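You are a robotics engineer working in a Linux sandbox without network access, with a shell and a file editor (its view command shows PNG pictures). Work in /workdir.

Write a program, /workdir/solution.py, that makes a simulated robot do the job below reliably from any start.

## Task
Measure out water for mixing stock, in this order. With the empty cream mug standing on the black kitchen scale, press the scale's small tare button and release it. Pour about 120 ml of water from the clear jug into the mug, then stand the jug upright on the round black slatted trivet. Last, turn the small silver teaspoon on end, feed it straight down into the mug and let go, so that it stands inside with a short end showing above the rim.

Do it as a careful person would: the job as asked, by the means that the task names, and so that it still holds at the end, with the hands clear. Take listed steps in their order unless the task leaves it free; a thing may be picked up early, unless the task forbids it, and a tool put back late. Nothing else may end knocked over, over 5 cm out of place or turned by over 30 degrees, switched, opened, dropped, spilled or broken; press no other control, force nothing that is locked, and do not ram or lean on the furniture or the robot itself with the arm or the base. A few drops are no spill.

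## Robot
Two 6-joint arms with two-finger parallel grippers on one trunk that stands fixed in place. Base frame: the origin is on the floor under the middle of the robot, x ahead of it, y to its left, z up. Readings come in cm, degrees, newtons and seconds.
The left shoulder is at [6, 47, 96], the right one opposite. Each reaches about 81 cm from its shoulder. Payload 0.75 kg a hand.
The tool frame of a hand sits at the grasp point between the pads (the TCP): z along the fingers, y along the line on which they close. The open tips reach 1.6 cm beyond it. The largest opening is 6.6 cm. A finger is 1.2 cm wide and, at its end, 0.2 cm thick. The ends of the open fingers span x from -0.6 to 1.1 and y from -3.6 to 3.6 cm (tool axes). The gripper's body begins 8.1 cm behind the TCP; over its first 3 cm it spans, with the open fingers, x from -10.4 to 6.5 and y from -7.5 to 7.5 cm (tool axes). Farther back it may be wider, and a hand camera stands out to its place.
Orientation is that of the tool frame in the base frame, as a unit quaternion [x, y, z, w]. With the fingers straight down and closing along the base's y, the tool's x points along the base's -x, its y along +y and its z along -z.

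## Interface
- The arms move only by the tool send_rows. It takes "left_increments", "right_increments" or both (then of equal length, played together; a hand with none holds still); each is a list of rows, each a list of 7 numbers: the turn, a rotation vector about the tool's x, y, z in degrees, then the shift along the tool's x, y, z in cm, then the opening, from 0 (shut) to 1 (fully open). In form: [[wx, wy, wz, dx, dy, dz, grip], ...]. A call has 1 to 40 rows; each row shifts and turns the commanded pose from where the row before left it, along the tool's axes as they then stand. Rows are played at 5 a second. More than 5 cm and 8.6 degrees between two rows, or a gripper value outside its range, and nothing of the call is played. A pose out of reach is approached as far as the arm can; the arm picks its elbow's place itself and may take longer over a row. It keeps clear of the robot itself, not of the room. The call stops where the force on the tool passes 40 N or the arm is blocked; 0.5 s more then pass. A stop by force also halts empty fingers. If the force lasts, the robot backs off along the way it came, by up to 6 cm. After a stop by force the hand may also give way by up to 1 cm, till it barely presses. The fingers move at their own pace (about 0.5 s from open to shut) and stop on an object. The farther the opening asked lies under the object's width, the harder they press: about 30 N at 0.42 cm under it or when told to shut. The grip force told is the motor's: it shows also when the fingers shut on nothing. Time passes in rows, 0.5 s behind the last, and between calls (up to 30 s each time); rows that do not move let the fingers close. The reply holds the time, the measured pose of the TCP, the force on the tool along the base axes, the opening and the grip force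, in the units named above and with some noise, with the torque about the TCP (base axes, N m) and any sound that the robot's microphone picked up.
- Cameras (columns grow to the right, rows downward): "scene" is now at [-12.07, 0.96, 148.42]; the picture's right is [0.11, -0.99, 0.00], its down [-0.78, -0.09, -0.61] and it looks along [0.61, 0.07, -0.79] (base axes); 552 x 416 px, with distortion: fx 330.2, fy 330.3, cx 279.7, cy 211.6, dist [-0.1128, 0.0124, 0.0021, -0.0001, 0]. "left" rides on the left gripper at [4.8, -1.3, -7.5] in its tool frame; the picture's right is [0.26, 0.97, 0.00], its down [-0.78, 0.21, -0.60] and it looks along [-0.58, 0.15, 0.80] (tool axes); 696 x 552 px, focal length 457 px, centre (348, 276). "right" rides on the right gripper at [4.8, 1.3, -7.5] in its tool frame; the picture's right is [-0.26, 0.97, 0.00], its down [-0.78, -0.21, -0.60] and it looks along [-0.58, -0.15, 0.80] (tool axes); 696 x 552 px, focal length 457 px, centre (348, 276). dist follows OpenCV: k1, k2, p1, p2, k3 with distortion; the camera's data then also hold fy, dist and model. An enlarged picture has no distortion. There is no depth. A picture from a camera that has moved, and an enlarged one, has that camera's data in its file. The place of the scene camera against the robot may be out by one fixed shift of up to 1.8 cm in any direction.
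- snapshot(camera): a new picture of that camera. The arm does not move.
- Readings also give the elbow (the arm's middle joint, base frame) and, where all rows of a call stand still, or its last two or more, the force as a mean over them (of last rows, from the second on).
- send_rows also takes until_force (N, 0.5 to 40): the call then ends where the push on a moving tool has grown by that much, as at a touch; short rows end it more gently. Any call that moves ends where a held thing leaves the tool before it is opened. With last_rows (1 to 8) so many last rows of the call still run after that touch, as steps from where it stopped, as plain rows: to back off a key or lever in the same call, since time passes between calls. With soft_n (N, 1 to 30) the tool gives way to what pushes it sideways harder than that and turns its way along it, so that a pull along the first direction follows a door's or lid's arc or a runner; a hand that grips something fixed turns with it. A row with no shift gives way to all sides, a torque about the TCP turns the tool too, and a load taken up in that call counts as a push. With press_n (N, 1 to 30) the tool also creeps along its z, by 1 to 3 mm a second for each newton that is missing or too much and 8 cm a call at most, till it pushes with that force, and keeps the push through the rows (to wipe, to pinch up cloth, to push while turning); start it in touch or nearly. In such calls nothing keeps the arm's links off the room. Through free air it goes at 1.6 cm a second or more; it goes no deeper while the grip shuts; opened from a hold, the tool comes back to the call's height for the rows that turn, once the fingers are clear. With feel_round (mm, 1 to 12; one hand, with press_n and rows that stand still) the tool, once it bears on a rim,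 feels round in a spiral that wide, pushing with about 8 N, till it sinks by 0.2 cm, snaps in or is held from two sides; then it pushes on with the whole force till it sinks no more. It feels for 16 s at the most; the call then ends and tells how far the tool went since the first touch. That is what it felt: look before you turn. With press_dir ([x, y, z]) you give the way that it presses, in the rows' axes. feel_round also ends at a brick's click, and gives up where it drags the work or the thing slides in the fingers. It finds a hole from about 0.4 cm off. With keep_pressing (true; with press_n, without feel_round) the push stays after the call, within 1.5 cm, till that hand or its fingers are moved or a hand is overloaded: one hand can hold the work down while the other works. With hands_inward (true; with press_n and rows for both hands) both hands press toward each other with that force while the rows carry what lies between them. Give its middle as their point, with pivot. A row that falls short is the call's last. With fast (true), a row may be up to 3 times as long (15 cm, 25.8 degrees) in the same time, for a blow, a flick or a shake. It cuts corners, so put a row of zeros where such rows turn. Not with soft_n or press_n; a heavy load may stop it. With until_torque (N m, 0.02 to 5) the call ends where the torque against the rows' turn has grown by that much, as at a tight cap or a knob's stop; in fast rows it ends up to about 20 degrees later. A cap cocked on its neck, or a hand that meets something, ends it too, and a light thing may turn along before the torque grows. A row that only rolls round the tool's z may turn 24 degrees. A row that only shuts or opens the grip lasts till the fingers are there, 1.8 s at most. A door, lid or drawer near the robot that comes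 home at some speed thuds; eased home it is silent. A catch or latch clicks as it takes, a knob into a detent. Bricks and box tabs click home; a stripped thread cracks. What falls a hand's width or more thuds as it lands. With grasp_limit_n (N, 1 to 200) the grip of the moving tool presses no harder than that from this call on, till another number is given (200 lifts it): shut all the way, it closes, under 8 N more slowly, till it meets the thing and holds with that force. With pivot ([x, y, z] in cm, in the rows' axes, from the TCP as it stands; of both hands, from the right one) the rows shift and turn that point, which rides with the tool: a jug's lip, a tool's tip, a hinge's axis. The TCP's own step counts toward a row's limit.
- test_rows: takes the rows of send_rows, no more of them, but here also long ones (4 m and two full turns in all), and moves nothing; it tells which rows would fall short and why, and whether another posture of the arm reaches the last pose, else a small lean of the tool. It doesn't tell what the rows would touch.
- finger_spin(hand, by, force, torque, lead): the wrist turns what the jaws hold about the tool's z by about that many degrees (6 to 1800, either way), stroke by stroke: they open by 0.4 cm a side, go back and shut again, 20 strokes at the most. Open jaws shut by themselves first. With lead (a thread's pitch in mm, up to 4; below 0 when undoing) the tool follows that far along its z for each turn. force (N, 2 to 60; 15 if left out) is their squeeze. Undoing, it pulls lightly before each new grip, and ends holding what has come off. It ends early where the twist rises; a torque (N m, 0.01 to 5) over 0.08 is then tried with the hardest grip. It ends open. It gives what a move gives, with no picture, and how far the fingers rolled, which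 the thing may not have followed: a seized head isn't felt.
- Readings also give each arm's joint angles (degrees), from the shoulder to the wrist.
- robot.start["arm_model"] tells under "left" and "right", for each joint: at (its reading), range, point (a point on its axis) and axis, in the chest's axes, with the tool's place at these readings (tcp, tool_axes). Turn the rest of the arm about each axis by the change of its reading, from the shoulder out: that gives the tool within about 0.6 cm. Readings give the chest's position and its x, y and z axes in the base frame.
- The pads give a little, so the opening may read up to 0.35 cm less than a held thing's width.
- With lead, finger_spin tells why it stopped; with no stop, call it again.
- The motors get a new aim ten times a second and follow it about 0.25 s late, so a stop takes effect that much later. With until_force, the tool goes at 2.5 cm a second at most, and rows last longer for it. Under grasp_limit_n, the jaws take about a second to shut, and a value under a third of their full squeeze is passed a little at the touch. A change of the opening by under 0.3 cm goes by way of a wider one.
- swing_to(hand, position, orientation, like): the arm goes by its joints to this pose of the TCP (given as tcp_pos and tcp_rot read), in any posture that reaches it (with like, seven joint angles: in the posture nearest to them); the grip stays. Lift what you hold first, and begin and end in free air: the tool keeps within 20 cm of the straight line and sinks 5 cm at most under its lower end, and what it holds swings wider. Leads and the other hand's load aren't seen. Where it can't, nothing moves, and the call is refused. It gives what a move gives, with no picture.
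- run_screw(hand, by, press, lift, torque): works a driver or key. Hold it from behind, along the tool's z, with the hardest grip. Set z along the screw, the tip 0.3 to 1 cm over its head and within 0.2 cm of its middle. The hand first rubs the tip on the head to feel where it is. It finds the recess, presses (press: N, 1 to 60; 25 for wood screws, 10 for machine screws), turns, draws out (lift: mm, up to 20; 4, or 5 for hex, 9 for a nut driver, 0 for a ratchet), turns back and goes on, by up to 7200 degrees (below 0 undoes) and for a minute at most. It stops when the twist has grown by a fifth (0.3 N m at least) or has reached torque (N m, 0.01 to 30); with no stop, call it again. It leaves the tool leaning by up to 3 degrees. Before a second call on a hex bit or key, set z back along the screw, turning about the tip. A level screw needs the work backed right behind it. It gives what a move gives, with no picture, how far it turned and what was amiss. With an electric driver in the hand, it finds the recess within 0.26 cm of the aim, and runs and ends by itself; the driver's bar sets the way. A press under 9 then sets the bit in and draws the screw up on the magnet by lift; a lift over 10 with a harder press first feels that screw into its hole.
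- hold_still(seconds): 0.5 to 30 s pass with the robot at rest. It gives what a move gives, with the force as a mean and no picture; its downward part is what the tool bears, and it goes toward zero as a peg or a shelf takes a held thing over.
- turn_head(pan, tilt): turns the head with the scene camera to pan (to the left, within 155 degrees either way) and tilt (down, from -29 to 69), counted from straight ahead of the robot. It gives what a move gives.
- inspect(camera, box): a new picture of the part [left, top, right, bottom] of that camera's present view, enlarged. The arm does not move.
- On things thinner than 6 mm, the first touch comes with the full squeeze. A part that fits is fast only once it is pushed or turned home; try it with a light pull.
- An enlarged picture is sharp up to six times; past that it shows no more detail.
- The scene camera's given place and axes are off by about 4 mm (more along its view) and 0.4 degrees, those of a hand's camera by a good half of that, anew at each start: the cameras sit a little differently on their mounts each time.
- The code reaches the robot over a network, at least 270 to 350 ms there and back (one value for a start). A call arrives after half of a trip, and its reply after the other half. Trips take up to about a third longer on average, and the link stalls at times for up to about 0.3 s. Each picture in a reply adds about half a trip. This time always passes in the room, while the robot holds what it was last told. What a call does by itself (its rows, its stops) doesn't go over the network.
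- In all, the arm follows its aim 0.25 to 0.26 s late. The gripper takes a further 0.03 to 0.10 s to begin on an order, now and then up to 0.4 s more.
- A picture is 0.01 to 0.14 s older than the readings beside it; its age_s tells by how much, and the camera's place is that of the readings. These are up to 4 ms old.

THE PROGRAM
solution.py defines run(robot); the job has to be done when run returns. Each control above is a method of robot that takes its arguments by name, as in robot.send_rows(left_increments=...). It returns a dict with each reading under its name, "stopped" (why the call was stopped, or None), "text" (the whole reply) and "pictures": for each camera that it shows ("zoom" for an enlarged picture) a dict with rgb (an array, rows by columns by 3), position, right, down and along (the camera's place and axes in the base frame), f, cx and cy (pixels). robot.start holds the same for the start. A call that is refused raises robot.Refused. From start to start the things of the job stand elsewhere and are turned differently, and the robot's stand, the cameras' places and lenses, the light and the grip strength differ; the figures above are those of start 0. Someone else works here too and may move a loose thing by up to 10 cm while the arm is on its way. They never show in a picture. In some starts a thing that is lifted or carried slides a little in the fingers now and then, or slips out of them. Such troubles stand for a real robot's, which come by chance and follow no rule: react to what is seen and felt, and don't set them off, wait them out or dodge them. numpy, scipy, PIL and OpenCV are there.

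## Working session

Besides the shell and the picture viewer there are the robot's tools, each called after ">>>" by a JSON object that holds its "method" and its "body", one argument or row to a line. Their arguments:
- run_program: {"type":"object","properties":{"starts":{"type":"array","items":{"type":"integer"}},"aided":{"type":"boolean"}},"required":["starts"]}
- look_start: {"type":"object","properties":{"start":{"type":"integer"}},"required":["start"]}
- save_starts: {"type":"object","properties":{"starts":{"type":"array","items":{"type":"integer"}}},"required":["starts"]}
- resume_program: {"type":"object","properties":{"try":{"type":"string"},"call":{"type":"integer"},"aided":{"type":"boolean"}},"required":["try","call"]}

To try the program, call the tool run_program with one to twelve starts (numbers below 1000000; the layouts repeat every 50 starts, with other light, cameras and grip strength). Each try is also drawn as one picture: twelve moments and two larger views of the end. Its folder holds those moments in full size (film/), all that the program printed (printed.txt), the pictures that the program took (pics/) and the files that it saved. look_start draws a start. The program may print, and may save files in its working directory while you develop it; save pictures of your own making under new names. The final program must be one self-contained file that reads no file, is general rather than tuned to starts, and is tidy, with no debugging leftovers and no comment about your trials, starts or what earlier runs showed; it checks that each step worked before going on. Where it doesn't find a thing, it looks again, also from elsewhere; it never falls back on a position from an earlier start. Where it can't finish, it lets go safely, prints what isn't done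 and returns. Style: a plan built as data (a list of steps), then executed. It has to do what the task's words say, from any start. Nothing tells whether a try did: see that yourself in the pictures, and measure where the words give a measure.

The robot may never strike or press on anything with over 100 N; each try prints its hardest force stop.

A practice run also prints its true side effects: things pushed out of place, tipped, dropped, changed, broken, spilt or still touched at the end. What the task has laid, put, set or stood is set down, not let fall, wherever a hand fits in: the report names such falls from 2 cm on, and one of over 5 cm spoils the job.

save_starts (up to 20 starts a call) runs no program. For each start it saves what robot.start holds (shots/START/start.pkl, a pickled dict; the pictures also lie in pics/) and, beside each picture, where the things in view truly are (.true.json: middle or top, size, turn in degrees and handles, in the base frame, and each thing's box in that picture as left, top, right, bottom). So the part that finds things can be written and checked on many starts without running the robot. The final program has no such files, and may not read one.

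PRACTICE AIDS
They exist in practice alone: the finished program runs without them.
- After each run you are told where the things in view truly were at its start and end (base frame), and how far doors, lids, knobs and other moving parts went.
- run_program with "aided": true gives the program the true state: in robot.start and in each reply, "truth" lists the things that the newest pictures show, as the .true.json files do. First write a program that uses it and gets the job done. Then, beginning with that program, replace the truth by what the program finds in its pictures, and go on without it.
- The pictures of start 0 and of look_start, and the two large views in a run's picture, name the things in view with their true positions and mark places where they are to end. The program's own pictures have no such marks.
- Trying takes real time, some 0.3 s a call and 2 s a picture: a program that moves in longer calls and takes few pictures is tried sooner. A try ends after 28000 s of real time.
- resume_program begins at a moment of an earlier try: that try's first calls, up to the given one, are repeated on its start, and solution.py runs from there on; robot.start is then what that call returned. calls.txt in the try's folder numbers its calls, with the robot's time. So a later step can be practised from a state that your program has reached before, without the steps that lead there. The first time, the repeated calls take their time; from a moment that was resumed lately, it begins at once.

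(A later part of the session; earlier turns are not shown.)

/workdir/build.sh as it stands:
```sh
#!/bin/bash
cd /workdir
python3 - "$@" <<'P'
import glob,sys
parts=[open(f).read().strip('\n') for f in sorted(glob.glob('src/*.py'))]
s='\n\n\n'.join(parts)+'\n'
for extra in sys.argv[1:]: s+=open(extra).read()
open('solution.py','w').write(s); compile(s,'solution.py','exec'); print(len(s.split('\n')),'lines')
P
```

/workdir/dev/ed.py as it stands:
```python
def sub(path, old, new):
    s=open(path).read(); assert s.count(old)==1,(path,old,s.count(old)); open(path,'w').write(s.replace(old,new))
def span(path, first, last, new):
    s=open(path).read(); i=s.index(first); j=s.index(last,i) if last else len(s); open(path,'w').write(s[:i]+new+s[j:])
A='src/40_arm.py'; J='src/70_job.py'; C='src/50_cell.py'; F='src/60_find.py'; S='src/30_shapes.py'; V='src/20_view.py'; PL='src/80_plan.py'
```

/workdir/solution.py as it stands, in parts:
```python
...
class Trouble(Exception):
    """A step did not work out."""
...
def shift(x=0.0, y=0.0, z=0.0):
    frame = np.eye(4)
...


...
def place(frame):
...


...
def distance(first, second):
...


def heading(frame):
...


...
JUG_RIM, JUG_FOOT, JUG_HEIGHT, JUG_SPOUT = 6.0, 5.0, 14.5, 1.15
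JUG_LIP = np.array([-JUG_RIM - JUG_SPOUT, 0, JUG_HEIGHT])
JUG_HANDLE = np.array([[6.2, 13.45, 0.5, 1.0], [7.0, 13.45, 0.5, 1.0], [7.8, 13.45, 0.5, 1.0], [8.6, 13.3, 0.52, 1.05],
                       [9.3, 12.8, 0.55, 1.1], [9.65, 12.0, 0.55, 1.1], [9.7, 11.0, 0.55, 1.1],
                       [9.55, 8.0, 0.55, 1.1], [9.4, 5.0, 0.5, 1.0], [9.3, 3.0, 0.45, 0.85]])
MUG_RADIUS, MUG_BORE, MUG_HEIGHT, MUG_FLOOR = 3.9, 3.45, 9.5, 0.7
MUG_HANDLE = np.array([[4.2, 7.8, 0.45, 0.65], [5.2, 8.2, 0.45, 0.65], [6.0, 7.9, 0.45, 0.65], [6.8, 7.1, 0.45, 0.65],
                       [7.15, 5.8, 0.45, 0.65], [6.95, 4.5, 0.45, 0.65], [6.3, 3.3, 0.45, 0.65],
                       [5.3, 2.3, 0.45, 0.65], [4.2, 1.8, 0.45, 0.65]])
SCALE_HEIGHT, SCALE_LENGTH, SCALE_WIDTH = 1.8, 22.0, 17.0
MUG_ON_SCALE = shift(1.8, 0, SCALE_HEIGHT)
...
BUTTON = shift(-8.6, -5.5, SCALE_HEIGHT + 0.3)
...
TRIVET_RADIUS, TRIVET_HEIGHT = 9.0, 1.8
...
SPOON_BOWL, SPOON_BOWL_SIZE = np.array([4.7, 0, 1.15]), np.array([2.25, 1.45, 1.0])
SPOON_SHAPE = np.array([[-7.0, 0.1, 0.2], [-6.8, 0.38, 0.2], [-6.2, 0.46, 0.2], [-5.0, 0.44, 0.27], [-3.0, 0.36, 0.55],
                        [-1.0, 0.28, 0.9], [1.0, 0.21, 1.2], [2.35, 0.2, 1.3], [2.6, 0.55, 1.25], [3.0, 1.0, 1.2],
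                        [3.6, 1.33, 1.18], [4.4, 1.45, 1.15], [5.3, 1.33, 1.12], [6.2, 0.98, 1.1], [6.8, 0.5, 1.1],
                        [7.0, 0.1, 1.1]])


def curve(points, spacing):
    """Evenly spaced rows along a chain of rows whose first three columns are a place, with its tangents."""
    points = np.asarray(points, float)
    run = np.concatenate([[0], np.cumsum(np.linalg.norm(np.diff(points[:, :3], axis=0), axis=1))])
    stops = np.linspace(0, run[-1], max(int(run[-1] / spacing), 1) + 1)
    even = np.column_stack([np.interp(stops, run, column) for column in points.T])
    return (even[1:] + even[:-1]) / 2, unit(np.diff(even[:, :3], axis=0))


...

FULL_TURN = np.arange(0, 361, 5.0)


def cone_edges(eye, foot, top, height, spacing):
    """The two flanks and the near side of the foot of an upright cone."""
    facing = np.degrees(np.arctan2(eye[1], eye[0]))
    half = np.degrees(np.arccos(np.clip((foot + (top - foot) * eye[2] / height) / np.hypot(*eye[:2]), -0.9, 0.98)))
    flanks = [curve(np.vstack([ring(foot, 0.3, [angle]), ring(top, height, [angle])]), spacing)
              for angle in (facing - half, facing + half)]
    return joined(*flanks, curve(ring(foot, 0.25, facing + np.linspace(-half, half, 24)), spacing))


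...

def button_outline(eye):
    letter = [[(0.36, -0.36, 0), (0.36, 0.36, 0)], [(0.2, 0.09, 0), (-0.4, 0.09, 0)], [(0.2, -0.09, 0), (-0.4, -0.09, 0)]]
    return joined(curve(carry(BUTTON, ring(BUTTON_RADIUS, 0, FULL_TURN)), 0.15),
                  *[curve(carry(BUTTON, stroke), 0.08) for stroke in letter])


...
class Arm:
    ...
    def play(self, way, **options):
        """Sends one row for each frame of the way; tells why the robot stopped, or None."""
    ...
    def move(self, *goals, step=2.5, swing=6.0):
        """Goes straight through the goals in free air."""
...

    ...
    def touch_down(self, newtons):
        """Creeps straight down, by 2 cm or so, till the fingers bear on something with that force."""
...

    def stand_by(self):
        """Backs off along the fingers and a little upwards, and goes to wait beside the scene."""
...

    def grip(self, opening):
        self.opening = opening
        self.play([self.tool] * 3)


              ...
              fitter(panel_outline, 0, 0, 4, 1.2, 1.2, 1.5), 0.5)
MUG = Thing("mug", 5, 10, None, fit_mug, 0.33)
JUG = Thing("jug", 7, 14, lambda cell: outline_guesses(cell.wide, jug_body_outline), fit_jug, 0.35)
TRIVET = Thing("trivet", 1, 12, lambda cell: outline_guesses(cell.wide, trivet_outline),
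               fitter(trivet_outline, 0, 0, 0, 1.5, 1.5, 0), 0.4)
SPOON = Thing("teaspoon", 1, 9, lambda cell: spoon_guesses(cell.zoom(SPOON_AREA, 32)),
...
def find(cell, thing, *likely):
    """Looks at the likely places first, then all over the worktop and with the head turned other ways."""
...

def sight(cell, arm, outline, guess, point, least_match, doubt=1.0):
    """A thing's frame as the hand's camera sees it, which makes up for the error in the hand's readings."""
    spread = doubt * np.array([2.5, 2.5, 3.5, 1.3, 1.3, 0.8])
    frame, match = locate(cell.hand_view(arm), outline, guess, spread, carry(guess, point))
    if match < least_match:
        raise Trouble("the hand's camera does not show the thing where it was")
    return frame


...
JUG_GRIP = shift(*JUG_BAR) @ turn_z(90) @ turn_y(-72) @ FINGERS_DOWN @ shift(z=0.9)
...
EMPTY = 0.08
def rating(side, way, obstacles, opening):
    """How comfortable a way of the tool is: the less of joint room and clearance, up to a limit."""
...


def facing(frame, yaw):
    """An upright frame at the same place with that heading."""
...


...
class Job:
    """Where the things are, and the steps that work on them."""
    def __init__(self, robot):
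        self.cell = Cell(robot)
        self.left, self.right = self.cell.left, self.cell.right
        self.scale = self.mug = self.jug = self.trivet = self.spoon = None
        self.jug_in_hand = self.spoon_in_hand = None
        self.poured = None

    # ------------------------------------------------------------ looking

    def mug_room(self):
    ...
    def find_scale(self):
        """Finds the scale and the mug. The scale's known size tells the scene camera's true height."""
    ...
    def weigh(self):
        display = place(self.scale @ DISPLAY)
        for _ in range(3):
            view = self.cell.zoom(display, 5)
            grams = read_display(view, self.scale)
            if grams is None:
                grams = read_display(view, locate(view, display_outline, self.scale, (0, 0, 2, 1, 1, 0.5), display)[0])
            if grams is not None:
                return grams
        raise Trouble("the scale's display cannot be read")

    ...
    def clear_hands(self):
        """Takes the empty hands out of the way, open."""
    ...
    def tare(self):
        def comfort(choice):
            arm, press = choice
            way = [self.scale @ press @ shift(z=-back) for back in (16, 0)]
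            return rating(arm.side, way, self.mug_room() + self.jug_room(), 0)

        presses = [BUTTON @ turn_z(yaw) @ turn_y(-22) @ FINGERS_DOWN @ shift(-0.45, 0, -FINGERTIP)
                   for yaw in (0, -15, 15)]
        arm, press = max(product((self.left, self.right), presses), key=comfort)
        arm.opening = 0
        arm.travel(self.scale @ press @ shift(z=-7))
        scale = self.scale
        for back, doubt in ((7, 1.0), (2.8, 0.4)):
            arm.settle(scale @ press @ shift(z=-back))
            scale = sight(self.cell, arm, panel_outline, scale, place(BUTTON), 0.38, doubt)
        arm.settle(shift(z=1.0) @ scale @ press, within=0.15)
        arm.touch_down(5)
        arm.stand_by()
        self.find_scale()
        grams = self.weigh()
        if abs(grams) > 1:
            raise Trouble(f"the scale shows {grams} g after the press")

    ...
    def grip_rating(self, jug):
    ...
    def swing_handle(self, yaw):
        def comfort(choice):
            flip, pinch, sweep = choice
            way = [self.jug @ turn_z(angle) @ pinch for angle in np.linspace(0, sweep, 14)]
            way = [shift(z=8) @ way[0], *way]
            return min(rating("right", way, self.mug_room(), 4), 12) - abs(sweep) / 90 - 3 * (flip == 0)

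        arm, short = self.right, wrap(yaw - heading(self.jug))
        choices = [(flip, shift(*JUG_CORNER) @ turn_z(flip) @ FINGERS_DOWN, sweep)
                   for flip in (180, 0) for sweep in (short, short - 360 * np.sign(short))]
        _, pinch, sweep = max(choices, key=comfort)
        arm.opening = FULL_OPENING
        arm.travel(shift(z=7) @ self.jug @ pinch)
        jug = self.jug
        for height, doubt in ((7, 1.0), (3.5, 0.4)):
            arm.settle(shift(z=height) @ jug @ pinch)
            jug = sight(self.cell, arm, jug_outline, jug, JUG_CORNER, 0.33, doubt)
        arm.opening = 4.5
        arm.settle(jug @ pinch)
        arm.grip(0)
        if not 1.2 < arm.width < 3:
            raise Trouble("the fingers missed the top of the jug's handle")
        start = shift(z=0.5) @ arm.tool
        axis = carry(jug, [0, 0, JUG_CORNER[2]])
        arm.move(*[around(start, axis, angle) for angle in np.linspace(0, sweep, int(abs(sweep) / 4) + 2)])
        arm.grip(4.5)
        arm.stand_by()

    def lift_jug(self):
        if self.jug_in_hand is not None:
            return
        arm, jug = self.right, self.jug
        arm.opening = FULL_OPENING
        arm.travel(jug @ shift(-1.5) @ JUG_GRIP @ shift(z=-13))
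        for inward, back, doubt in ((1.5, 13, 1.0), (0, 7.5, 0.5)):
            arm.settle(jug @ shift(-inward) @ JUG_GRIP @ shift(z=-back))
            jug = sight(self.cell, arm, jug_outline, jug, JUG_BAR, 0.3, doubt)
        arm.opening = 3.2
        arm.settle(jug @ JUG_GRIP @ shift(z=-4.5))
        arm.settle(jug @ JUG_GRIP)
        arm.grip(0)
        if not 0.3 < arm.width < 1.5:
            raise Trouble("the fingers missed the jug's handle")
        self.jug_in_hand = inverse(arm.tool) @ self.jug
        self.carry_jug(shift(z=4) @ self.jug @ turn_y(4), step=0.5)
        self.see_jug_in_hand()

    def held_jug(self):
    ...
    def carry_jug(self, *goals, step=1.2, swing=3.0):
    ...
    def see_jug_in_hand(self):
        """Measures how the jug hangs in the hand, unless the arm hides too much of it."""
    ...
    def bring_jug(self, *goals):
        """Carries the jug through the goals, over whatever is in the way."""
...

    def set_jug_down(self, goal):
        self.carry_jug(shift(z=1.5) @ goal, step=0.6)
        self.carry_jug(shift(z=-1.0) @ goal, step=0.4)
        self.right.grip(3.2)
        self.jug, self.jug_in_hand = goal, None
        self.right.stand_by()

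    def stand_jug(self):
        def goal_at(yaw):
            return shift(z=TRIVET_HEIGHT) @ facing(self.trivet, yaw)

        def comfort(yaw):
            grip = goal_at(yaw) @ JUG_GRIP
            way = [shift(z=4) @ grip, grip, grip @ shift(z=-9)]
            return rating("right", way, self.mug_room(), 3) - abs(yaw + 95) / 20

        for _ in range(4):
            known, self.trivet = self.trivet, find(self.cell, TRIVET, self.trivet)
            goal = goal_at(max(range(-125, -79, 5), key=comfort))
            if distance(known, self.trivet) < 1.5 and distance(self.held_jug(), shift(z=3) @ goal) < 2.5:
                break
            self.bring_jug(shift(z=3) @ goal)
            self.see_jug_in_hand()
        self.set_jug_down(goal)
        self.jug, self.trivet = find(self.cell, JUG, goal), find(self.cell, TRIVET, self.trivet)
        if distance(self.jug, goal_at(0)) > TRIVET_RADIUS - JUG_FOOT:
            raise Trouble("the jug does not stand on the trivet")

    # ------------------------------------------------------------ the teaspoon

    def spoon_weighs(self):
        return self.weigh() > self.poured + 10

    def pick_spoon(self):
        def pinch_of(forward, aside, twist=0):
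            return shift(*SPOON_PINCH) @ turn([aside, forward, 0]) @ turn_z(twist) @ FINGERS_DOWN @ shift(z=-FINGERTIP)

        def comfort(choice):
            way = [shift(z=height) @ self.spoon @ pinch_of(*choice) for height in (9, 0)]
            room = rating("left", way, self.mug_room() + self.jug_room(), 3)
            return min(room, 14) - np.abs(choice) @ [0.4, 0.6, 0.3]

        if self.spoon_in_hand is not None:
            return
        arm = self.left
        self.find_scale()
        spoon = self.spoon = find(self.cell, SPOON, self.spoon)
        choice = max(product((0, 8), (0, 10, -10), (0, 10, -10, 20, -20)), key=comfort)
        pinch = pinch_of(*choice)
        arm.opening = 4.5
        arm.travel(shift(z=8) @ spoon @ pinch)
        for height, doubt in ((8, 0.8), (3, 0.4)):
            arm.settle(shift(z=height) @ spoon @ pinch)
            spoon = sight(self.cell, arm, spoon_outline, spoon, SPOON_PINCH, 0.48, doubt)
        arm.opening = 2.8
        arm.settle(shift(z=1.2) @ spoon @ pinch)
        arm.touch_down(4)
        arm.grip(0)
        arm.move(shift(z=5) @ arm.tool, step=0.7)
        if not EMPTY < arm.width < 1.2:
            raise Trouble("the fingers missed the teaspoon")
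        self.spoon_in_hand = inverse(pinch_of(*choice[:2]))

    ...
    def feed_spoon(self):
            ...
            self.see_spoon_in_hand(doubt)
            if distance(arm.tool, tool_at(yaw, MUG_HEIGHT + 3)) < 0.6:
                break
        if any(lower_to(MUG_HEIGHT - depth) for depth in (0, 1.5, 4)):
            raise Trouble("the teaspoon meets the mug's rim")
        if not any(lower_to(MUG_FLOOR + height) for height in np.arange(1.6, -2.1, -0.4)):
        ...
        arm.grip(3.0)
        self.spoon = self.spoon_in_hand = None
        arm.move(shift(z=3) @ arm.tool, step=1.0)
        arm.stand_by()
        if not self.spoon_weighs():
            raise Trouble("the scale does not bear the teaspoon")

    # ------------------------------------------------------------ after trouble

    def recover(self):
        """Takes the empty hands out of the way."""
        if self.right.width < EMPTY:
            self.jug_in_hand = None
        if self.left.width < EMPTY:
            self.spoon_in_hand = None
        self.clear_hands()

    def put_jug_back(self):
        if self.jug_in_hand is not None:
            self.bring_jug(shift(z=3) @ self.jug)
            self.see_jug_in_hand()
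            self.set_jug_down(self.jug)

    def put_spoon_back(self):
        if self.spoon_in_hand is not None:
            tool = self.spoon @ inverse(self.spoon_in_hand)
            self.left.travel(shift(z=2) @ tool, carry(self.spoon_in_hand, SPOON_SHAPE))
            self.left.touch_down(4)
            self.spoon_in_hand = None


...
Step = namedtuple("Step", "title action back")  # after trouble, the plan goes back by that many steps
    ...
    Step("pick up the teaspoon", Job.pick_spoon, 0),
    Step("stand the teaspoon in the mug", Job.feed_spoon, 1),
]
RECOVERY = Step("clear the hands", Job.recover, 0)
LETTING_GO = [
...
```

View /tmp/m.png

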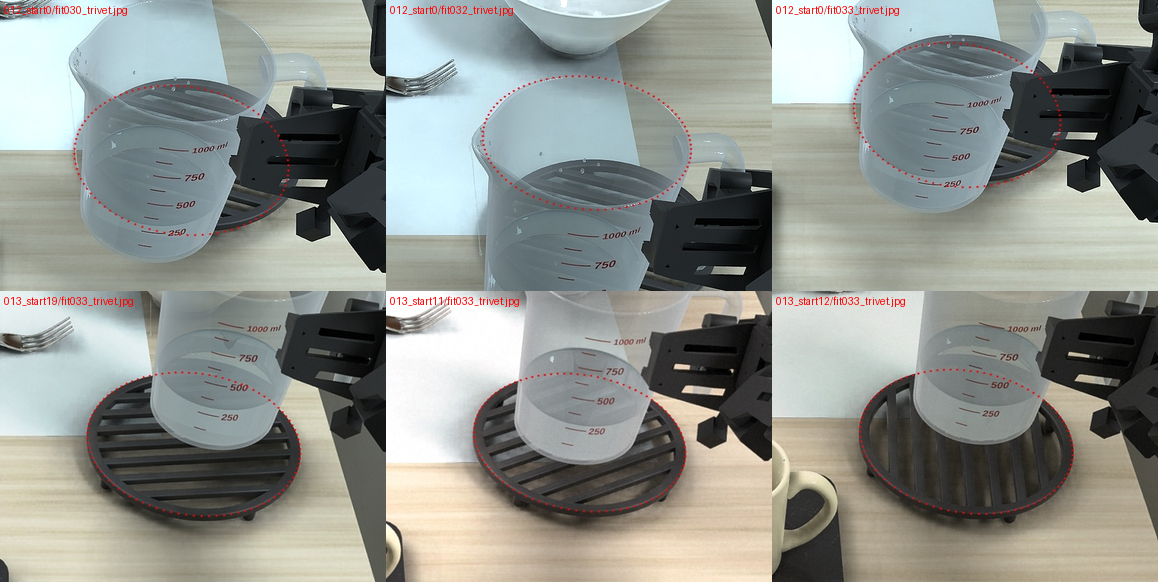

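```bash
cd /workdir; cp -r src dev/src_013; python3 - <<'E'
exec(open('dev/ed.py').read())
# shapes
span(S,'JUG_HANDLE = ','MUG_RADIUS, MUG_BORE','''JUG_HANDLE = np.array([[6.2, 13.45, 0.5, 1.0], [7.0, 13.45, 0.5, 1.0], [7.8, 13.45, 0.5, 1.0],
                       [8.6, 13.3, 0.52, 1.05], [9.3, 12.8, 0.55, 1.1], [9.65, 12.0, 0.55, 1.1],
                       [9.7, 11.0, 0.55, 1.1], [9.55, 8.0, 0.55, 1.1], [9.4, 5.0, 0.5, 1.0],
                       [9.3, 3.0, 0.45, 0.85]])
''')
span(S,'MUG_HANDLE = ','SCALE_HEIGHT, SCALE_LENGTH','''MUG_HANDLE = np.array([[4.2, 7.8, 0.45, 0.65], [5.2, 8.2, 0.45, 0.65], [6.0, 7.9, 0.45, 0.65],
                       [6.8, 7.1, 0.45, 0.65], [7.15, 5.8, 0.45, 0.65], [6.95, 4.5, 0.45, 0.65],
                       [6.3, 3.3, 0.45, 0.65], [5.3, 2.3, 0.45, 0.65], [4.2, 1.8, 0.45, 0.65]])
''')
span(S,'SPOON_SHAPE = ','\n\ndef curve','''SPOON_SHAPE = np.array([[-7.0, 0.1, 0.2], [-6.8, 0.38, 0.2], [-6.2, 0.46, 0.2], [-5.0, 0.44, 0.27],
                        [-3.0, 0.36, 0.55], [-1.0, 0.28, 0.9], [1.0, 0.21, 1.2], [2.35, 0.2, 1.3],
                        [2.6, 0.55, 1.25], [3.0, 1.0, 1.2], [3.6, 1.33, 1.18], [4.4, 1.45, 1.15],
                        [5.3, 1.33, 1.12], [6.2, 0.98, 1.1], [6.8, 0.5, 1.1], [7.0, 0.1, 1.1]])
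FULL_TURN = np.arange(0, 361, 5.0)
''')
sub(S,'''FULL_TURN = np.arange(0, 361, 5.0)


def cone_edges''','def cone_edges')
sub(S,'\n\n\n\ndef button_outline','\n\n\ndef button_outline')
sub(S,'''    letter = [[(0.36, -0.36, 0), (0.36, 0.36, 0)], [(0.2, 0.09, 0), (-0.4, 0.09, 0)], [(0.2, -0.09, 0), (-0.4, -0.09, 0)]]
''','''    letter = [[(0.36, -0.36, 0), (0.36, 0.36, 0)], *[[(0.2, y, 0), (-0.4, y, 0)] for y in (0.09, -0.09)]]
''')
# arm
sub(A,'''        self.opening = opening
        self.play([self.tool] * 3)
''','''        """Opens or shuts the fingers; a stop by force halts them, so they are then told once more."""
        self.opening = opening
        if self.play([self.tool] * 3):
            self.play([self.tool] * 3)
''')
# thresholds
sub(F,'fit_mug, 0.33)','fit_mug, 0.28)')
sub(F,'0, 0, 0, 1.5, 1.5, 0), 0.4)','0, 0, 0, 1.5, 1.5, 0), 0.45)')
sub(F,'def sight(cell, arm, outline, guess, point, least_match, doubt=1.0):','def sight(cell, arm, outline, guess, point, doubt):')
sub(F,'    if match < least_match:\n        raise Trouble("the hand','    if match < 0.38:\n        raise Trouble("the hand')
sub(J,'place(BUTTON), 0.38, doubt)','place(BUTTON), doubt)')
sub(J,'JUG_CORNER, 0.33, doubt)','JUG_CORNER, doubt)')
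sub(J,'JUG_BAR, 0.3, doubt)','JUG_BAR, doubt)')
sub(J,'SPOON_PINCH, 0.48, doubt)','SPOON_PINCH, doubt)')
# job
sub(J,'''        self.poured = None

''','''        self.poured = None
        self.spoon_let_go = False

''')
sub(J,'''        for _ in range(3):
            if -120 < heading(self.jug) < -70 and self.grip_rating(self.jug) > self.grip_rating(facing(self.jug, best)) / 2:
                return
''','''        enough = self.grip_rating(facing(self.jug, best)) / 2
        for _ in range(3):
            if -120 < heading(self.jug) < -70 and self.grip_rating(self.jug) > enough:
                return
''')
span(J,'    def set_jug_down','    # ------------------------------------------------------------ the teaspoon','''    def set_jug_down(self, goal):
        self.carry_jug(shift(z=1.2) @ goal, step=0.6)
        self.carry_jug(shift(z=-0.2) @ goal, step=0.4)
        self.right.touch_down(3)
        self.right.grip(3.2)
        self.jug, self.jug_in_hand = goal, None
        self.right.stand_by()

    def stand_jug(self):
        def goal_at(yaw):
            return shift(z=TRIVET_HEIGHT) @ facing(self.trivet, yaw)

        def comfort(yaw):
            grip = goal_at(yaw) @ JUG_GRIP
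            way = [shift(z=4) @ grip, grip, grip @ shift(z=-9)]
            return rating("right", way, self.mug_room(), 3) - abs(yaw + 95) / 20

        for _ in range(4):
            yaw = max(range(-125, -79, 5), key=comfort)
            self.bring_jug(shift(z=3) @ goal_at(yaw))
            self.see_jug_in_hand()
            self.trivet = find(self.cell, TRIVET, self.trivet)
            if distance(self.held_jug(), shift(z=3) @ goal_at(yaw)) < 2:
                break
        else:
            raise Trouble("the jug does not come over the trivet")
        self.set_jug_down(goal_at(yaw))
        self.jug, self.trivet = find(self.cell, JUG, self.jug), find(self.cell, TRIVET, self.trivet)
        if distance(self.jug, goal_at(yaw)) > TRIVET_RADIUS - JUG_FOOT:
            raise Trouble("the jug does not stand on the trivet")

''')
sub(J,'''        if self.spoon_in_hand is not None:
            return
        arm = self.left
        self.find_scale()
''','''        if self.spoon_in_hand is not None or self.spoon_let_go:
            return
        arm = self.left
        self.find_scale()
''')
sub(J,'''        arm = self.left
        yaw = max(range(70, 126, 5), key=comfort)
''','''        if self.spoon_let_go:
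            return
        arm = self.left
        yaw = max(range(70, 126, 5), key=comfort)
''')
sub(J,'''        self.spoon = self.spoon_in_hand = None
        arm.move(shift(z=3) @ arm.tool, step=1.0)
        arm.stand_by()
        if not self.spoon_weighs():
            raise Trouble("the scale does not bear the teaspoon")
''','''        self.spoon_in_hand, self.spoon_let_go = None, True
        arm.move(shift(z=3) @ arm.tool, step=1.0)
        arm.stand_by()

    def check_spoon(self):
        if not self.spoon_weighs():
            self.spoon, self.spoon_let_go = None, False
            raise Trouble("the scale does not bear the teaspoon")
''')
span(J,'    def recover(self):','    def put_spoon_back','''    def recover(self):
        """Takes the empty hands out of the way, and a held jug back over the place that it came from."""
        if self.right.width < EMPTY:
            self.jug_in_hand = None
        if self.left.width < EMPTY:
            self.spoon_in_hand = None
        self.clear_hands()
        if self.jug_in_hand is not None:
            self.bring_jug(shift(z=3) @ self.jug)
            self.see_jug_in_hand()
            self.trivet = find(self.cell, TRIVET, self.trivet)

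    def put_jug_back(self):
        if self.jug_in_hand is not None:
            self.bring_jug(shift(z=3) @ self.jug)
            self.set_jug_down(self.jug)

''')
sub(PL,'''    Step("stand the teaspoon in the mug", Job.feed_spoon, 1),
''','''    Step("stand the teaspoon in the mug", Job.feed_spoon, 1),
    Step("confirm that the teaspoon is in the mug", Job.check_spoon, 2),
''')
E
./build.sh dev/tail.py; awk 'length>120{print FILENAME": "FNR": "length}' src/*.py; python3 -m pyflakes solution.py 2>&1 | head; python3 -m pycodestyle --max-line-length=120 solution.py 2>&1 | head -3
```

```text
1287 lines
python3.13: No module named pyflakes
python3.13: No module named pycodestyle
```

>>> {"method": "run_program", "body": {
  "starts": [7,23,24,25,26,27,28,29,30,31,3,19],
  "aided": true
}}

```text
start 7: the program ran to its end; ended at 296 s after 190 calls; force stops 0; side effects: none; picture: runs/014_start7/film.png
truly, at the start (base frame, cm): kitchen scale tare button middle [28.9, 1.5, 86.9], slid to -0.0 (shut 0.0, open 0.2); water jug middle [36.7, -21.7, 92.2], turned 85.0 degrees; mug middle [39.3, 5.2, 91.5], turned -90.0 degrees; trivet middle [58.0, -22.4, 85.9], turned 82.0 degrees; teaspoon middle [40.5, 29.7, 85.7], turned -129.0 degrees; kitchen scale middle [37.5, 7.0, 85.9], turned -90.0 degrees
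truly, at the end (base frame, cm): kitchen scale tare button middle [28.9, 1.5, 86.9], slid to -0.0 (shut 0.0, open 0.2); water jug middle [58.7, -23.5, 94.0], turned -96.0 degrees; mug middle [39.3, 5.2, 91.5], turned -90.0 degrees; trivet middle [58.0, -22.4, 85.9], turned 82.0 degrees; teaspoon middle [40.0, 5.0, 93.8], turned 104.0 degrees; heat knob middle [58.0, 45.8, 88.2], turned to -0.0 degrees (shut 0.0, open -250.0)
truly, parts that move: kitchen scale tare button slides from 0 (shut) to 2 (open) mm: -0 at the start, -0 to 2 on the way, -0 at the end; heat knob turns from 0 (shut) to -250 (open) degrees: -0 at the start, -0 to -0 on the way, -0 at the end; packet drawer slides from 0 (shut) to 330 (open) mm: 0 at the start, 0 to 0 on the way, 0 at the end
Done, with 116 g of water in the mug.

start 23: the program ran to its end; ended at 247 s after 176 calls; force stops 0; side effects: none; picture: runs/014_start23/film.png
truly, at the start (base frame, cm): kitchen scale tare button middle [24.6, 1.5, 86.9], slid to -0.0 (shut 0.0, open 0.2); water jug middle [34.8, -18.9, 92.2], turned -96.0 degrees; mug middle [35.0, 5.2, 91.5], turned -90.0 degrees; trivet middle [55.7, -19.9, 85.9], turned 166.0 degrees; teaspoon middle [37.4, 33.7, 85.7], turned -146.0 degrees; mug top [35.0, 7.0, 87.5], turned -90.0 degrees; kitchen scale middle [33.2, 7.0, 85.9], turned -90.0 degrees
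truly, at the end (base frame, cm): kitchen scale tare button middle [24.6, 1.5, 86.9], slid to -0.0 (shut 0.0, open 0.2); water jug middle [56.5, -21.5, 94.0], turned -95.0 degrees; mug middle [35.0, 5.2, 91.5], turned -90.0 degrees; trivet middle [55.7, -19.9, 85.9], turned 166.0 degrees; teaspoon middle [35.2, 4.8, 93.9], turned 100.0 degrees; heat knob middle [53.0, 45.8, 88.2], turned to -0.0 degrees (shut 0.0, open -250.0)
truly, parts that move: kitchen scale tare button slides from 0 (shut) to 2 (open) mm: -0 at the start, -0 to 2 on the way, -0 at the end; heat knob turns from 0 (shut) to -250 (open) degrees: -0 at the start, -0 to -0 on the way, -0 at the end; packet drawer slides from 0 (shut) to 330 (open) mm: 0 at the start, 0 to 0 on the way, 0 at the end; kettle switch turns from 0 (shut) to 14 (open) degrees: 0 at the start, 0 to 0 on the way, 0 at the end; utensil drawer slides from 0 (shut) to 330 (open) mm: 0 at the start, 0 to 0 on the way, 0 at the end
Done, with 120 g of water in the mug.

start 24: the program ran to its end; ended at 272 s after 188 calls; force stops 0; side effects: none; picture: runs/014_start24/film.png
truly, at the start (base frame, cm): kitchen scale tare button middle [30.4, 2.5, 86.9], slid to -0.0 (shut 0.0, open 0.2); water jug middle [32.3, -17.2, 92.2], turned 180.0 degrees; mug middle [40.8, 6.2, 91.5], turned -90.0 degrees; trivet middle [60.3, -12.9, 85.9], turned -170.0 degrees; teaspoon middle [35.0, 35.9, 85.7], turned 64.0 degrees; kitchen scale middle [39.0, 8.0, 85.9], turned -90.0 degrees; heat knob middle [53.0, 40.8, 88.2], turned to -0.0 degrees (shut 0.0, open -250.0); sponge middle [64.0, -60.0, 92.6]
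truly, at the end (base frame, cm): kitchen scale tare button middle [30.4, 2.5, 86.9], slid to -0.0 (shut 0.0, open 0.2); water jug middle [61.2, -14.1, 94.0], turned -94.0 degrees; mug middle [40.8, 6.2, 91.5], turned -90.0 degrees; trivet middle [60.3, -12.9, 85.9], turned -170.0 degrees; teaspoon middle [40.2, 5.9, 93.9], turned 72.0 degrees; heat knob middle [53.0, 40.8, 88.2], turned to -0.0 degrees (shut 0.0, open -250.0)
truly, parts that move: kitchen scale tare button slides from 0 (shut) to 2 (open) mm: -0 at the start, -0 to 2 on the way, -0 at the end; heat knob turns from 0 (shut) to -250 (open) degrees: -0 at the start, -0 to -0 on the way, -0 at the end; packet drawer slides from 0 (shut) to 330 (open) mm: 0 at the start, 0 to 0 on the way, 0 at the end; utensil drawer slides from 0 (shut) to 330 (open) mm: 0 at the start, 0 to 0 on the way, 0 at the end
Done, with 121 g of water in the mug.

start 25: the program ran to its end; ended at 294 s after 204 calls; force stops 0; side effects: spilled 24 ml or g; something was spilt; picture: runs/014_start25/film.png
truly, at the start (base frame, cm): kitchen scale tare button middle [27.7, -3.5, 86.9], slid to -0.0 (shut 0.0, open 0.2); water jug middle [36.4, -19.1, 92.2], turned 93.0 degrees; mug middle [38.1, 0.2, 91.5], turned -90.0 degrees; trivet middle [59.5, -14.6, 85.9], turned 82.0 degrees; teaspoon middle [37.7, 21.9, 85.7], turned -22.0 degrees; kitchen scale middle [36.3, 2.0, 85.9], turned -90.0 degrees
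truly, at the end (base frame, cm): kitchen scale tare button middle [27.7, -3.5, 86.9], slid to -0.0 (shut 0.0, open 0.2); water jug middle [60.5, -15.8, 94.0], turned -94.0 degrees; mug middle [38.1, 0.2, 91.5], turned -90.0 degrees; trivet middle [59.5, -14.6, 85.9], turned 82.0 degrees; teaspoon middle [37.9, -0.2, 93.9], turned 113.0 degrees; heat knob middle [53.0, 40.8, 88.2], turned to -0.0 degrees (shut 0.0, open -250.0)
truly, parts that move: kitchen scale tare button slides from 0 (shut) to 2 (open) mm: -0 at the start, -0 to 2 on the way, -0 at the end; heat knob turns from 0 (shut) to -250 (open) degrees: -0 at the start, -0 to -0 on the way, -0 at the end; packet drawer slides from 0 (shut) to 330 (open) mm: 0 at the start, 0 to 0 on the way, 0 at the end
Done, with 119 g of water in the mug.

start 26: the program ran to its end; ended at 265 s after 186 calls; force stops 0; side effects: none; picture: runs/014_start26/film.png
truly, at the start (base frame, cm): kitchen scale tare button middle [35.4, 1.9, 86.9], slid to -0.0 (shut 0.0, open 0.2); water jug middle [38.9, -24.0, 92.2], turned -43.0 degrees; mug middle [45.8, 5.6, 91.5], turned -90.0 degrees; trivet middle [66.9, -8.2, 85.9], turned 173.0 degrees; teaspoon middle [47.7, 35.5, 85.7], turned 98.0 degrees; kitchen scale middle [44.0, 7.4, 85.9], turned -90.0 degrees
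truly, at the end (base frame, cm): kitchen scale tare button middle [35.4, 1.9, 86.9], slid to -0.0 (shut 0.0, open 0.2); water jug middle [67.2, -9.4, 94.0], turned -97.0 degrees; mug middle [45.8, 5.6, 91.5], turned -90.0 degrees; trivet middle [66.9, -8.2, 85.9], turned 173.0 degrees; teaspoon middle [45.7, 5.2, 93.9], turned 85.0 degrees; heat knob middle [58.0, 40.8, 88.2], turned to -0.0 degrees (shut 0.0, open -250.0)
truly, parts that move: kitchen scale tare button slides from 0 (shut) to 2 (open) mm: -0 at the start, -0 to 2 on the way, -0 at the end; heat knob turns from 0 (shut) to -250 (open) degrees: -0 at the start, -0 to -0 on the way, -0 at the end; packet drawer slides from 0 (shut) to 330 (open) mm: 0 at the start, 0 to 0 on the way, 0 at the end; utensil drawer slides from 0 (shut) to 330 (open) mm: 0 at the start, 0 to 0 on the way, 0 at the end
Done, with 125 g of water in the mug.

start 27: the program ran to its end; ended at 271 s after 191 calls; force stops 0; side effects: none; picture: runs/014_start27/film.png
truly, at the start (base frame, cm): kitchen scale tare button middle [30.4, 5.1, 86.9], slid to -0.0 (shut 0.0, open 0.2); water jug middle [33.5, -10.7, 92.2], turned 178.0 degrees; mug middle [40.8, 8.8, 91.5], turned -90.0 degrees; trivet middle [56.3, -14.7, 85.9], turned 172.0 degrees; teaspoon middle [32.0, 44.2, 85.7], turned 151.0 degrees; kitchen scale middle [39.0, 10.6, 85.9], turned -90.0 degrees; sponge middle [64.0, -55.0, 92.6]
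truly, at the end (base frame, cm): kitchen scale tare button middle [30.4, 5.1, 86.9], slid to -0.0 (shut 0.0, open 0.2); water jug middle [57.0, -15.9, 94.0], turned -95.0 degrees; mug middle [40.8, 8.8, 91.5], turned -90.0 degrees; trivet middle [56.3, -14.7, 85.9], turned 172.0 degrees; teaspoon middle [40.5, 8.4, 93.9], turned 95.0 degrees; heat knob middle [53.0, 45.8, 88.2], turned to -0.0 degrees (shut 0.0, open -250.0)
truly, parts that move: kitchen scale tare button slides from 0 (shut) to 2 (open) mm: -0 at the start, -0 to 2 on the way, -0 at the end; heat knob turns from 0 (shut) to -250 (open) degrees: -0 at the start, -0 to -0 on the way, -0 at the end; packet drawer slides from 0 (shut) to 330 (open) mm: 0 at the start, 0 to 0 on the way, 0 at the end; utensil drawer slides from 0 (shut) to 330 (open) mm: 0 at the start, 0 to 0 on the way, 0 at the end
Done, with 118 g of water in the mug.

start 28: the program ran to its end; ended at 291 s after 189 calls; force stops 0; side effects: none; picture: runs/014_start28/film.png
truly, at the start (base frame, cm): kitchen scale tare button middle [30.4, -6.0, 86.9], slid to -0.0 (shut 0.0, open 0.2); water jug middle [32.4, -24.2, 92.2], turned -149.0 degrees; mug middle [40.8, -2.3, 91.5], turned -90.0 degrees; trivet middle [61.6, -20.1, 85.9], turned 170.0 degrees; teaspoon middle [34.3, 32.1, 85.7], turned -158.0 degrees; kitchen scale middle [39.0, -0.5, 85.9], turned -90.0 degrees; heat knob middle [53.0, 30.8, 88.2], turned to -0.0 degrees (shut 0.0, open -250.0)
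truly, at the end (base frame, cm): kitchen scale tare button middle [30.4, -6.0, 86.9], slid to -0.0 (shut 0.0, open 0.2); water jug middle [62.5, -21.5, 94.0], turned -94.0 degrees; mug middle [40.8, -2.3, 91.5], turned -90.0 degrees; trivet middle [61.6, -20.1, 85.9], turned 170.0 degrees; teaspoon middle [41.5, -2.5, 93.9], turned 110.0 degrees; heat knob middle [53.0, 30.8, 88.2], turned to -0.0 degrees (shut 0.0, open -250.0)
truly, parts that move: kitchen scale tare button slides from 0 (shut) to 2 (open) mm: -0 at the start, -0 to 2 on the way, -0 at the end; heat knob turns from 0 (shut) to -250 (open) degrees: -0 at the start, -0 to -0 on the way, -0 at the end; packet drawer slides from 0 (shut) to 330 (open) mm: 0 at the start, 0 to 0 on the way, 0 at the end; utensil drawer slides from 0 (shut) to 330 (open) mm: 0 at the start, 0 to 0 on the way, 0 at the end
Done, with 118 g of water in the mug.

start 29: the program ran to its end; ended at 236 s after 179 calls; force stops 0; side effects: none; picture: runs/014_start29/film.png
truly, at the start (base frame, cm): kitchen scale tare button middle [25.4, -3.3, 86.9], slid to -0.0 (shut 0.0, open 0.2); water jug middle [26.6, -19.1, 92.2], turned -106.0 degrees; mug middle [35.8, 0.4, 91.5], turned -90.0 degrees; trivet middle [51.5, -28.3, 85.9], turned 177.0 degrees; teaspoon middle [28.4, 20.4, 85.7], turned 106.0 degrees; kitchen scale middle [34.0, 2.2, 85.9], turned -90.0 degrees; heat knob middle [48.0, 35.8, 88.2], turned to -0.0 degrees (shut 0.0, open -250.0); cooking pot middle [65.0, 35.0, 97.3], turned -105.0 degrees; shrimp middle [62.4, 29.9, 94.2], turned -86.0 degrees; shrimp middle [65.0, 34.4, 93.6], turned -89.0 degrees; tomato piece middle [64.4, 32.5, 93.2], turned -165.0 degrees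; onion piece middle [66.5, 38.1, 93.1], turned -111.0 degrees; tomato piece middle [66.9, 38.9, 93.2], turned -129.0 degrees
truly, at the end (base frame, cm): kitchen scale tare button middle [25.4, -3.3, 86.9], slid to -0.0 (shut 0.0, open 0.2); water jug middle [52.0, -30.0, 94.0], turned -103.0 degrees; mug middle [35.8, 0.4, 91.5], turned -90.0 degrees; trivet middle [51.5, -28.3, 85.9], turned 177.0 degrees; teaspoon middle [34.9, 0.2, 93.9], turned 72.0 degrees; heat knob middle [48.0, 35.8, 88.2], turned to -0.0 degrees (shut 0.0, open -250.0); cooking pot middle [65.0, 35.0, 97.3], turned -105.0 degrees; sponge middle [59.0, -65.0, 92.6]
truly, parts that move: kitchen scale tare button slides from 0 (shut) to 2 (open) mm: -0 at the start, -0 to 2 on the way, -0 at the end; heat knob turns from 0 (shut) to -250 (open) degrees: -0 at the start, -0 to -0 on the way, -0 at the end; packet drawer slides from 0 (shut) to 330 (open) mm: 0 at the start, 0 to 0 on the way, 0 at the end
Done, with 116 g of water in the mug.

start 30: the program ran to its end; ended at 286 s after 197 calls; force stops 0; side effects: none; picture: runs/014_start30/film.png
truly, at the start (base frame, cm): kitchen scale tare button middle [35.4, 4.9, 86.9], slid to -0.0 (shut 0.0, open 0.2); water jug middle [41.7, -13.3, 92.2], turned 117.0 degrees; mug middle [45.8, 8.6, 91.5], turned -90.0 degrees; trivet middle [66.7, -19.0, 85.9], turned 148.0 degrees; teaspoon middle [46.3, 27.6, 85.7], turned 148.0 degrees; kitchen scale middle [44.0, 10.4, 85.9], turned -90.0 degrees
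truly, at the end (base frame, cm): kitchen scale tare button middle [35.4, 4.9, 86.9], slid to -0.0 (shut 0.0, open 0.2); water jug middle [66.4, -20.0, 94.0], turned -98.0 degrees; mug middle [45.8, 8.6, 91.5], turned -90.0 degrees; trivet middle [66.7, -19.0, 85.9], turned 148.0 degrees; teaspoon middle [45.1, 8.3, 93.9], turned 77.0 degrees; heat knob middle [58.0, 40.8, 88.2], turned to -0.0 degrees (shut 0.0, open -250.0)
truly, parts that move: kitchen scale tare button slides from 0 (shut) to 2 (open) mm: -0 at the start, -0 to 2 on the way, -0 at the end; heat knob turns from 0 (shut) to -250 (open) degrees: -0 at the start, -0 to -0 on the way, -0 at the end; packet drawer slides from 0 (shut) to 330 (open) mm: 0 at the start, 0 to 0 on the way, 0 at the end
Done, with 119 g of water in the mug.

start 31: the program ran to its end; ended at 148 s after 103 calls; force stops 0; side effects: none; picture: runs/014_start31/film.png
truly, at the start (base frame, cm): kitchen scale tare button middle [30.4, -8.3, 86.9], slid to -0.0 (shut 0.0, open 0.2); water jug middle [33.8, -35.8, 92.2], turned -23.0 degrees; mug middle [40.8, -4.6, 91.5], turned -90.0 degrees; trivet middle [61.9, -25.3, 85.9], turned 157.0 degrees; teaspoon middle [38.8, 31.8, 85.7], turned -134.0 degrees; kitchen scale middle [39.0, -2.8, 85.9], turned -90.0 degrees; heat knob middle [53.0, 30.8, 88.2], turned to -0.0 degrees (shut 0.0, open -250.0)
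truly, at the end (base frame, cm): kitchen scale tare button middle [30.4, -8.3, 86.9], slid to -0.0 (shut 0.0, open 0.2); water jug middle [31.7, -36.4, 92.2], turned -102.0 degrees; mug middle [40.8, -4.6, 91.5], turned -90.0 degrees; trivet middle [61.9, -25.3, 85.9], turned 157.0 degrees; teaspoon middle [38.8, 31.8, 85.7], turned -134.0 degrees; heat knob middle [53.0, 30.8, 88.2], turned to -0.0 degrees (shut 0.0, open -250.0)
truly, parts that move: kitchen scale tare button slides from 0 (shut) to 2 (open) mm: -0 at the start, -0 to 2 on the way, -0 at the end; heat knob turns from 0 (shut) to -250 (open) degrees: -0 at the start, -0 to -0 on the way, -0 at the end; packet drawer slides from 0 (shut) to 330 (open) mm: 0 at the start, 0 to 0 on the way, 0 at the end
Could not lift the jug: the right arm was stopped: stopped in row 26 (right hand): the arm was blocked (arm near the robot's body); the commanded pose is now the measured one.
Could not lift the jug: the hand's camera does not show the thing where it was.
Could not lift the jug: the hand's camera does not show the thing where it was.
Could not lift the jug: the fingers missed the jug's handle.
Could not lift the jug: the fingers missed the jug's handle.
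Not done: lift the jug; pour 120 ml into the mug; stand the jug on the trivet; pick up the teaspoon; stand the teaspoon in the mug; confirm that the teaspoon is in the mug.

start 3: the program ran to its end; ended at 275 s after 193 calls; force stops 0; side effects: none; picture: runs/014_start3/film.png
truly, at the start (base frame, cm): kitchen scale tare button middle [30.4, -4.3, 86.9], slid to -0.0 (shut 0.0, open 0.2); water jug middle [32.5, -26.1, 92.2], turned -144.0 degrees; mug middle [40.8, -0.6, 91.5], turned -90.0 degrees; trivet middle [55.5, -24.8, 85.9], turned -103.0 degrees; teaspoon middle [32.6, 23.1, 85.7], turned -64.0 degrees; kitchen scale middle [39.0, 1.2, 85.9], turned -90.0 degrees; heat knob middle [53.0, 35.8, 88.2], turned to -0.0 degrees (shut 0.0, open -250.0)
truly, at the end (base frame, cm): kitchen scale tare button middle [30.4, -4.3, 86.9], slid to -0.0 (shut 0.0, open 0.2); water jug middle [56.5, -26.3, 94.0], turned -96.0 degrees; mug middle [40.8, -0.6, 91.5], turned -90.0 degrees; trivet middle [55.5, -24.8, 85.9], turned -103.0 degrees; teaspoon middle [39.5, 3.3, 94.2], turned -57.0 degrees; heat knob middle [53.0, 35.8, 88.2], turned to -0.0 degrees (shut 0.0, open -250.0)
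truly, parts that move: kitchen scale tare button slides from 0 (shut) to 2 (open) mm: -0 at the start, -0 to 2 on the way, -0 at the end; heat knob turns from 0 (shut) to -250 (open) degrees: -0 at the start, -0 to -0 on the way, -0 at the end; packet drawer slides from 0 (shut) to 330 (open) mm: 0 at the start, 0 to 0 on the way, 0 at the end; utensil drawer slides from 0 (shut) to 330 (open) mm: 0 at the start, 0 to 0 on the way, 0 at the end
Done, with 121 g of water in the mug.

start 19: the program ran to its end; ended at 359 s after 225 calls; force stops 0; side effects: none; picture: runs/014_start19/film.png
truly, at the start (base frame, cm): kitchen scale tare button middle [23.6, 1.5, 86.9], slid to -0.0 (shut 0.0, open 0.2); water jug middle [32.4, -19.3, 92.2], turned 87.0 degrees; mug middle [34.0, 5.2, 91.5], turned -90.0 degrees; trivet middle [56.2, -17.2, 85.9], turned 94.0 degrees; teaspoon middle [34.5, 30.2, 85.7], turned 134.0 degrees; mug top [34.0, 7.0, 87.5], turned -90.0 degrees; kitchen scale middle [32.2, 7.0, 85.9], turned -90.0 degrees
truly, at the end (base frame, cm): kitchen scale tare button middle [23.6, 1.5, 86.9], slid to -0.0 (shut 0.0, open 0.2); water jug middle [57.0, -18.4, 94.0], turned -95.0 degrees; mug middle [34.0, 5.2, 91.5], turned -90.0 degrees; trivet middle [56.2, -17.2, 85.9], turned 94.0 degrees; teaspoon middle [32.8, 4.9, 94.0], turned 72.0 degrees; heat knob middle [53.0, 45.8, 88.2], turned to -0.0 degrees (shut 0.0, open -250.0)
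truly, parts that move: kitchen scale tare button slides from 0 (shut) to 2 (open) mm: -0 at the start, -0 to 2 on the way, -0 at the end; heat knob turns from 0 (shut) to -250 (open) degrees: -0 at the start, -0 to -0 on the way, -0 at the end; packet drawer slides from 0 (shut) to 330 (open) mm: 0 at the start, 0 to 0 on the way, 0 at the end
Could not pick up the teaspoon: the left arm was stopped: stopped in row 5 (left hand): the held thing left the tool; the commanded pose is now the measured one.
Could not pick up the teaspoon: the hand's camera does not show the thing where it was.
Done, with 117 g of water in the mug.
```

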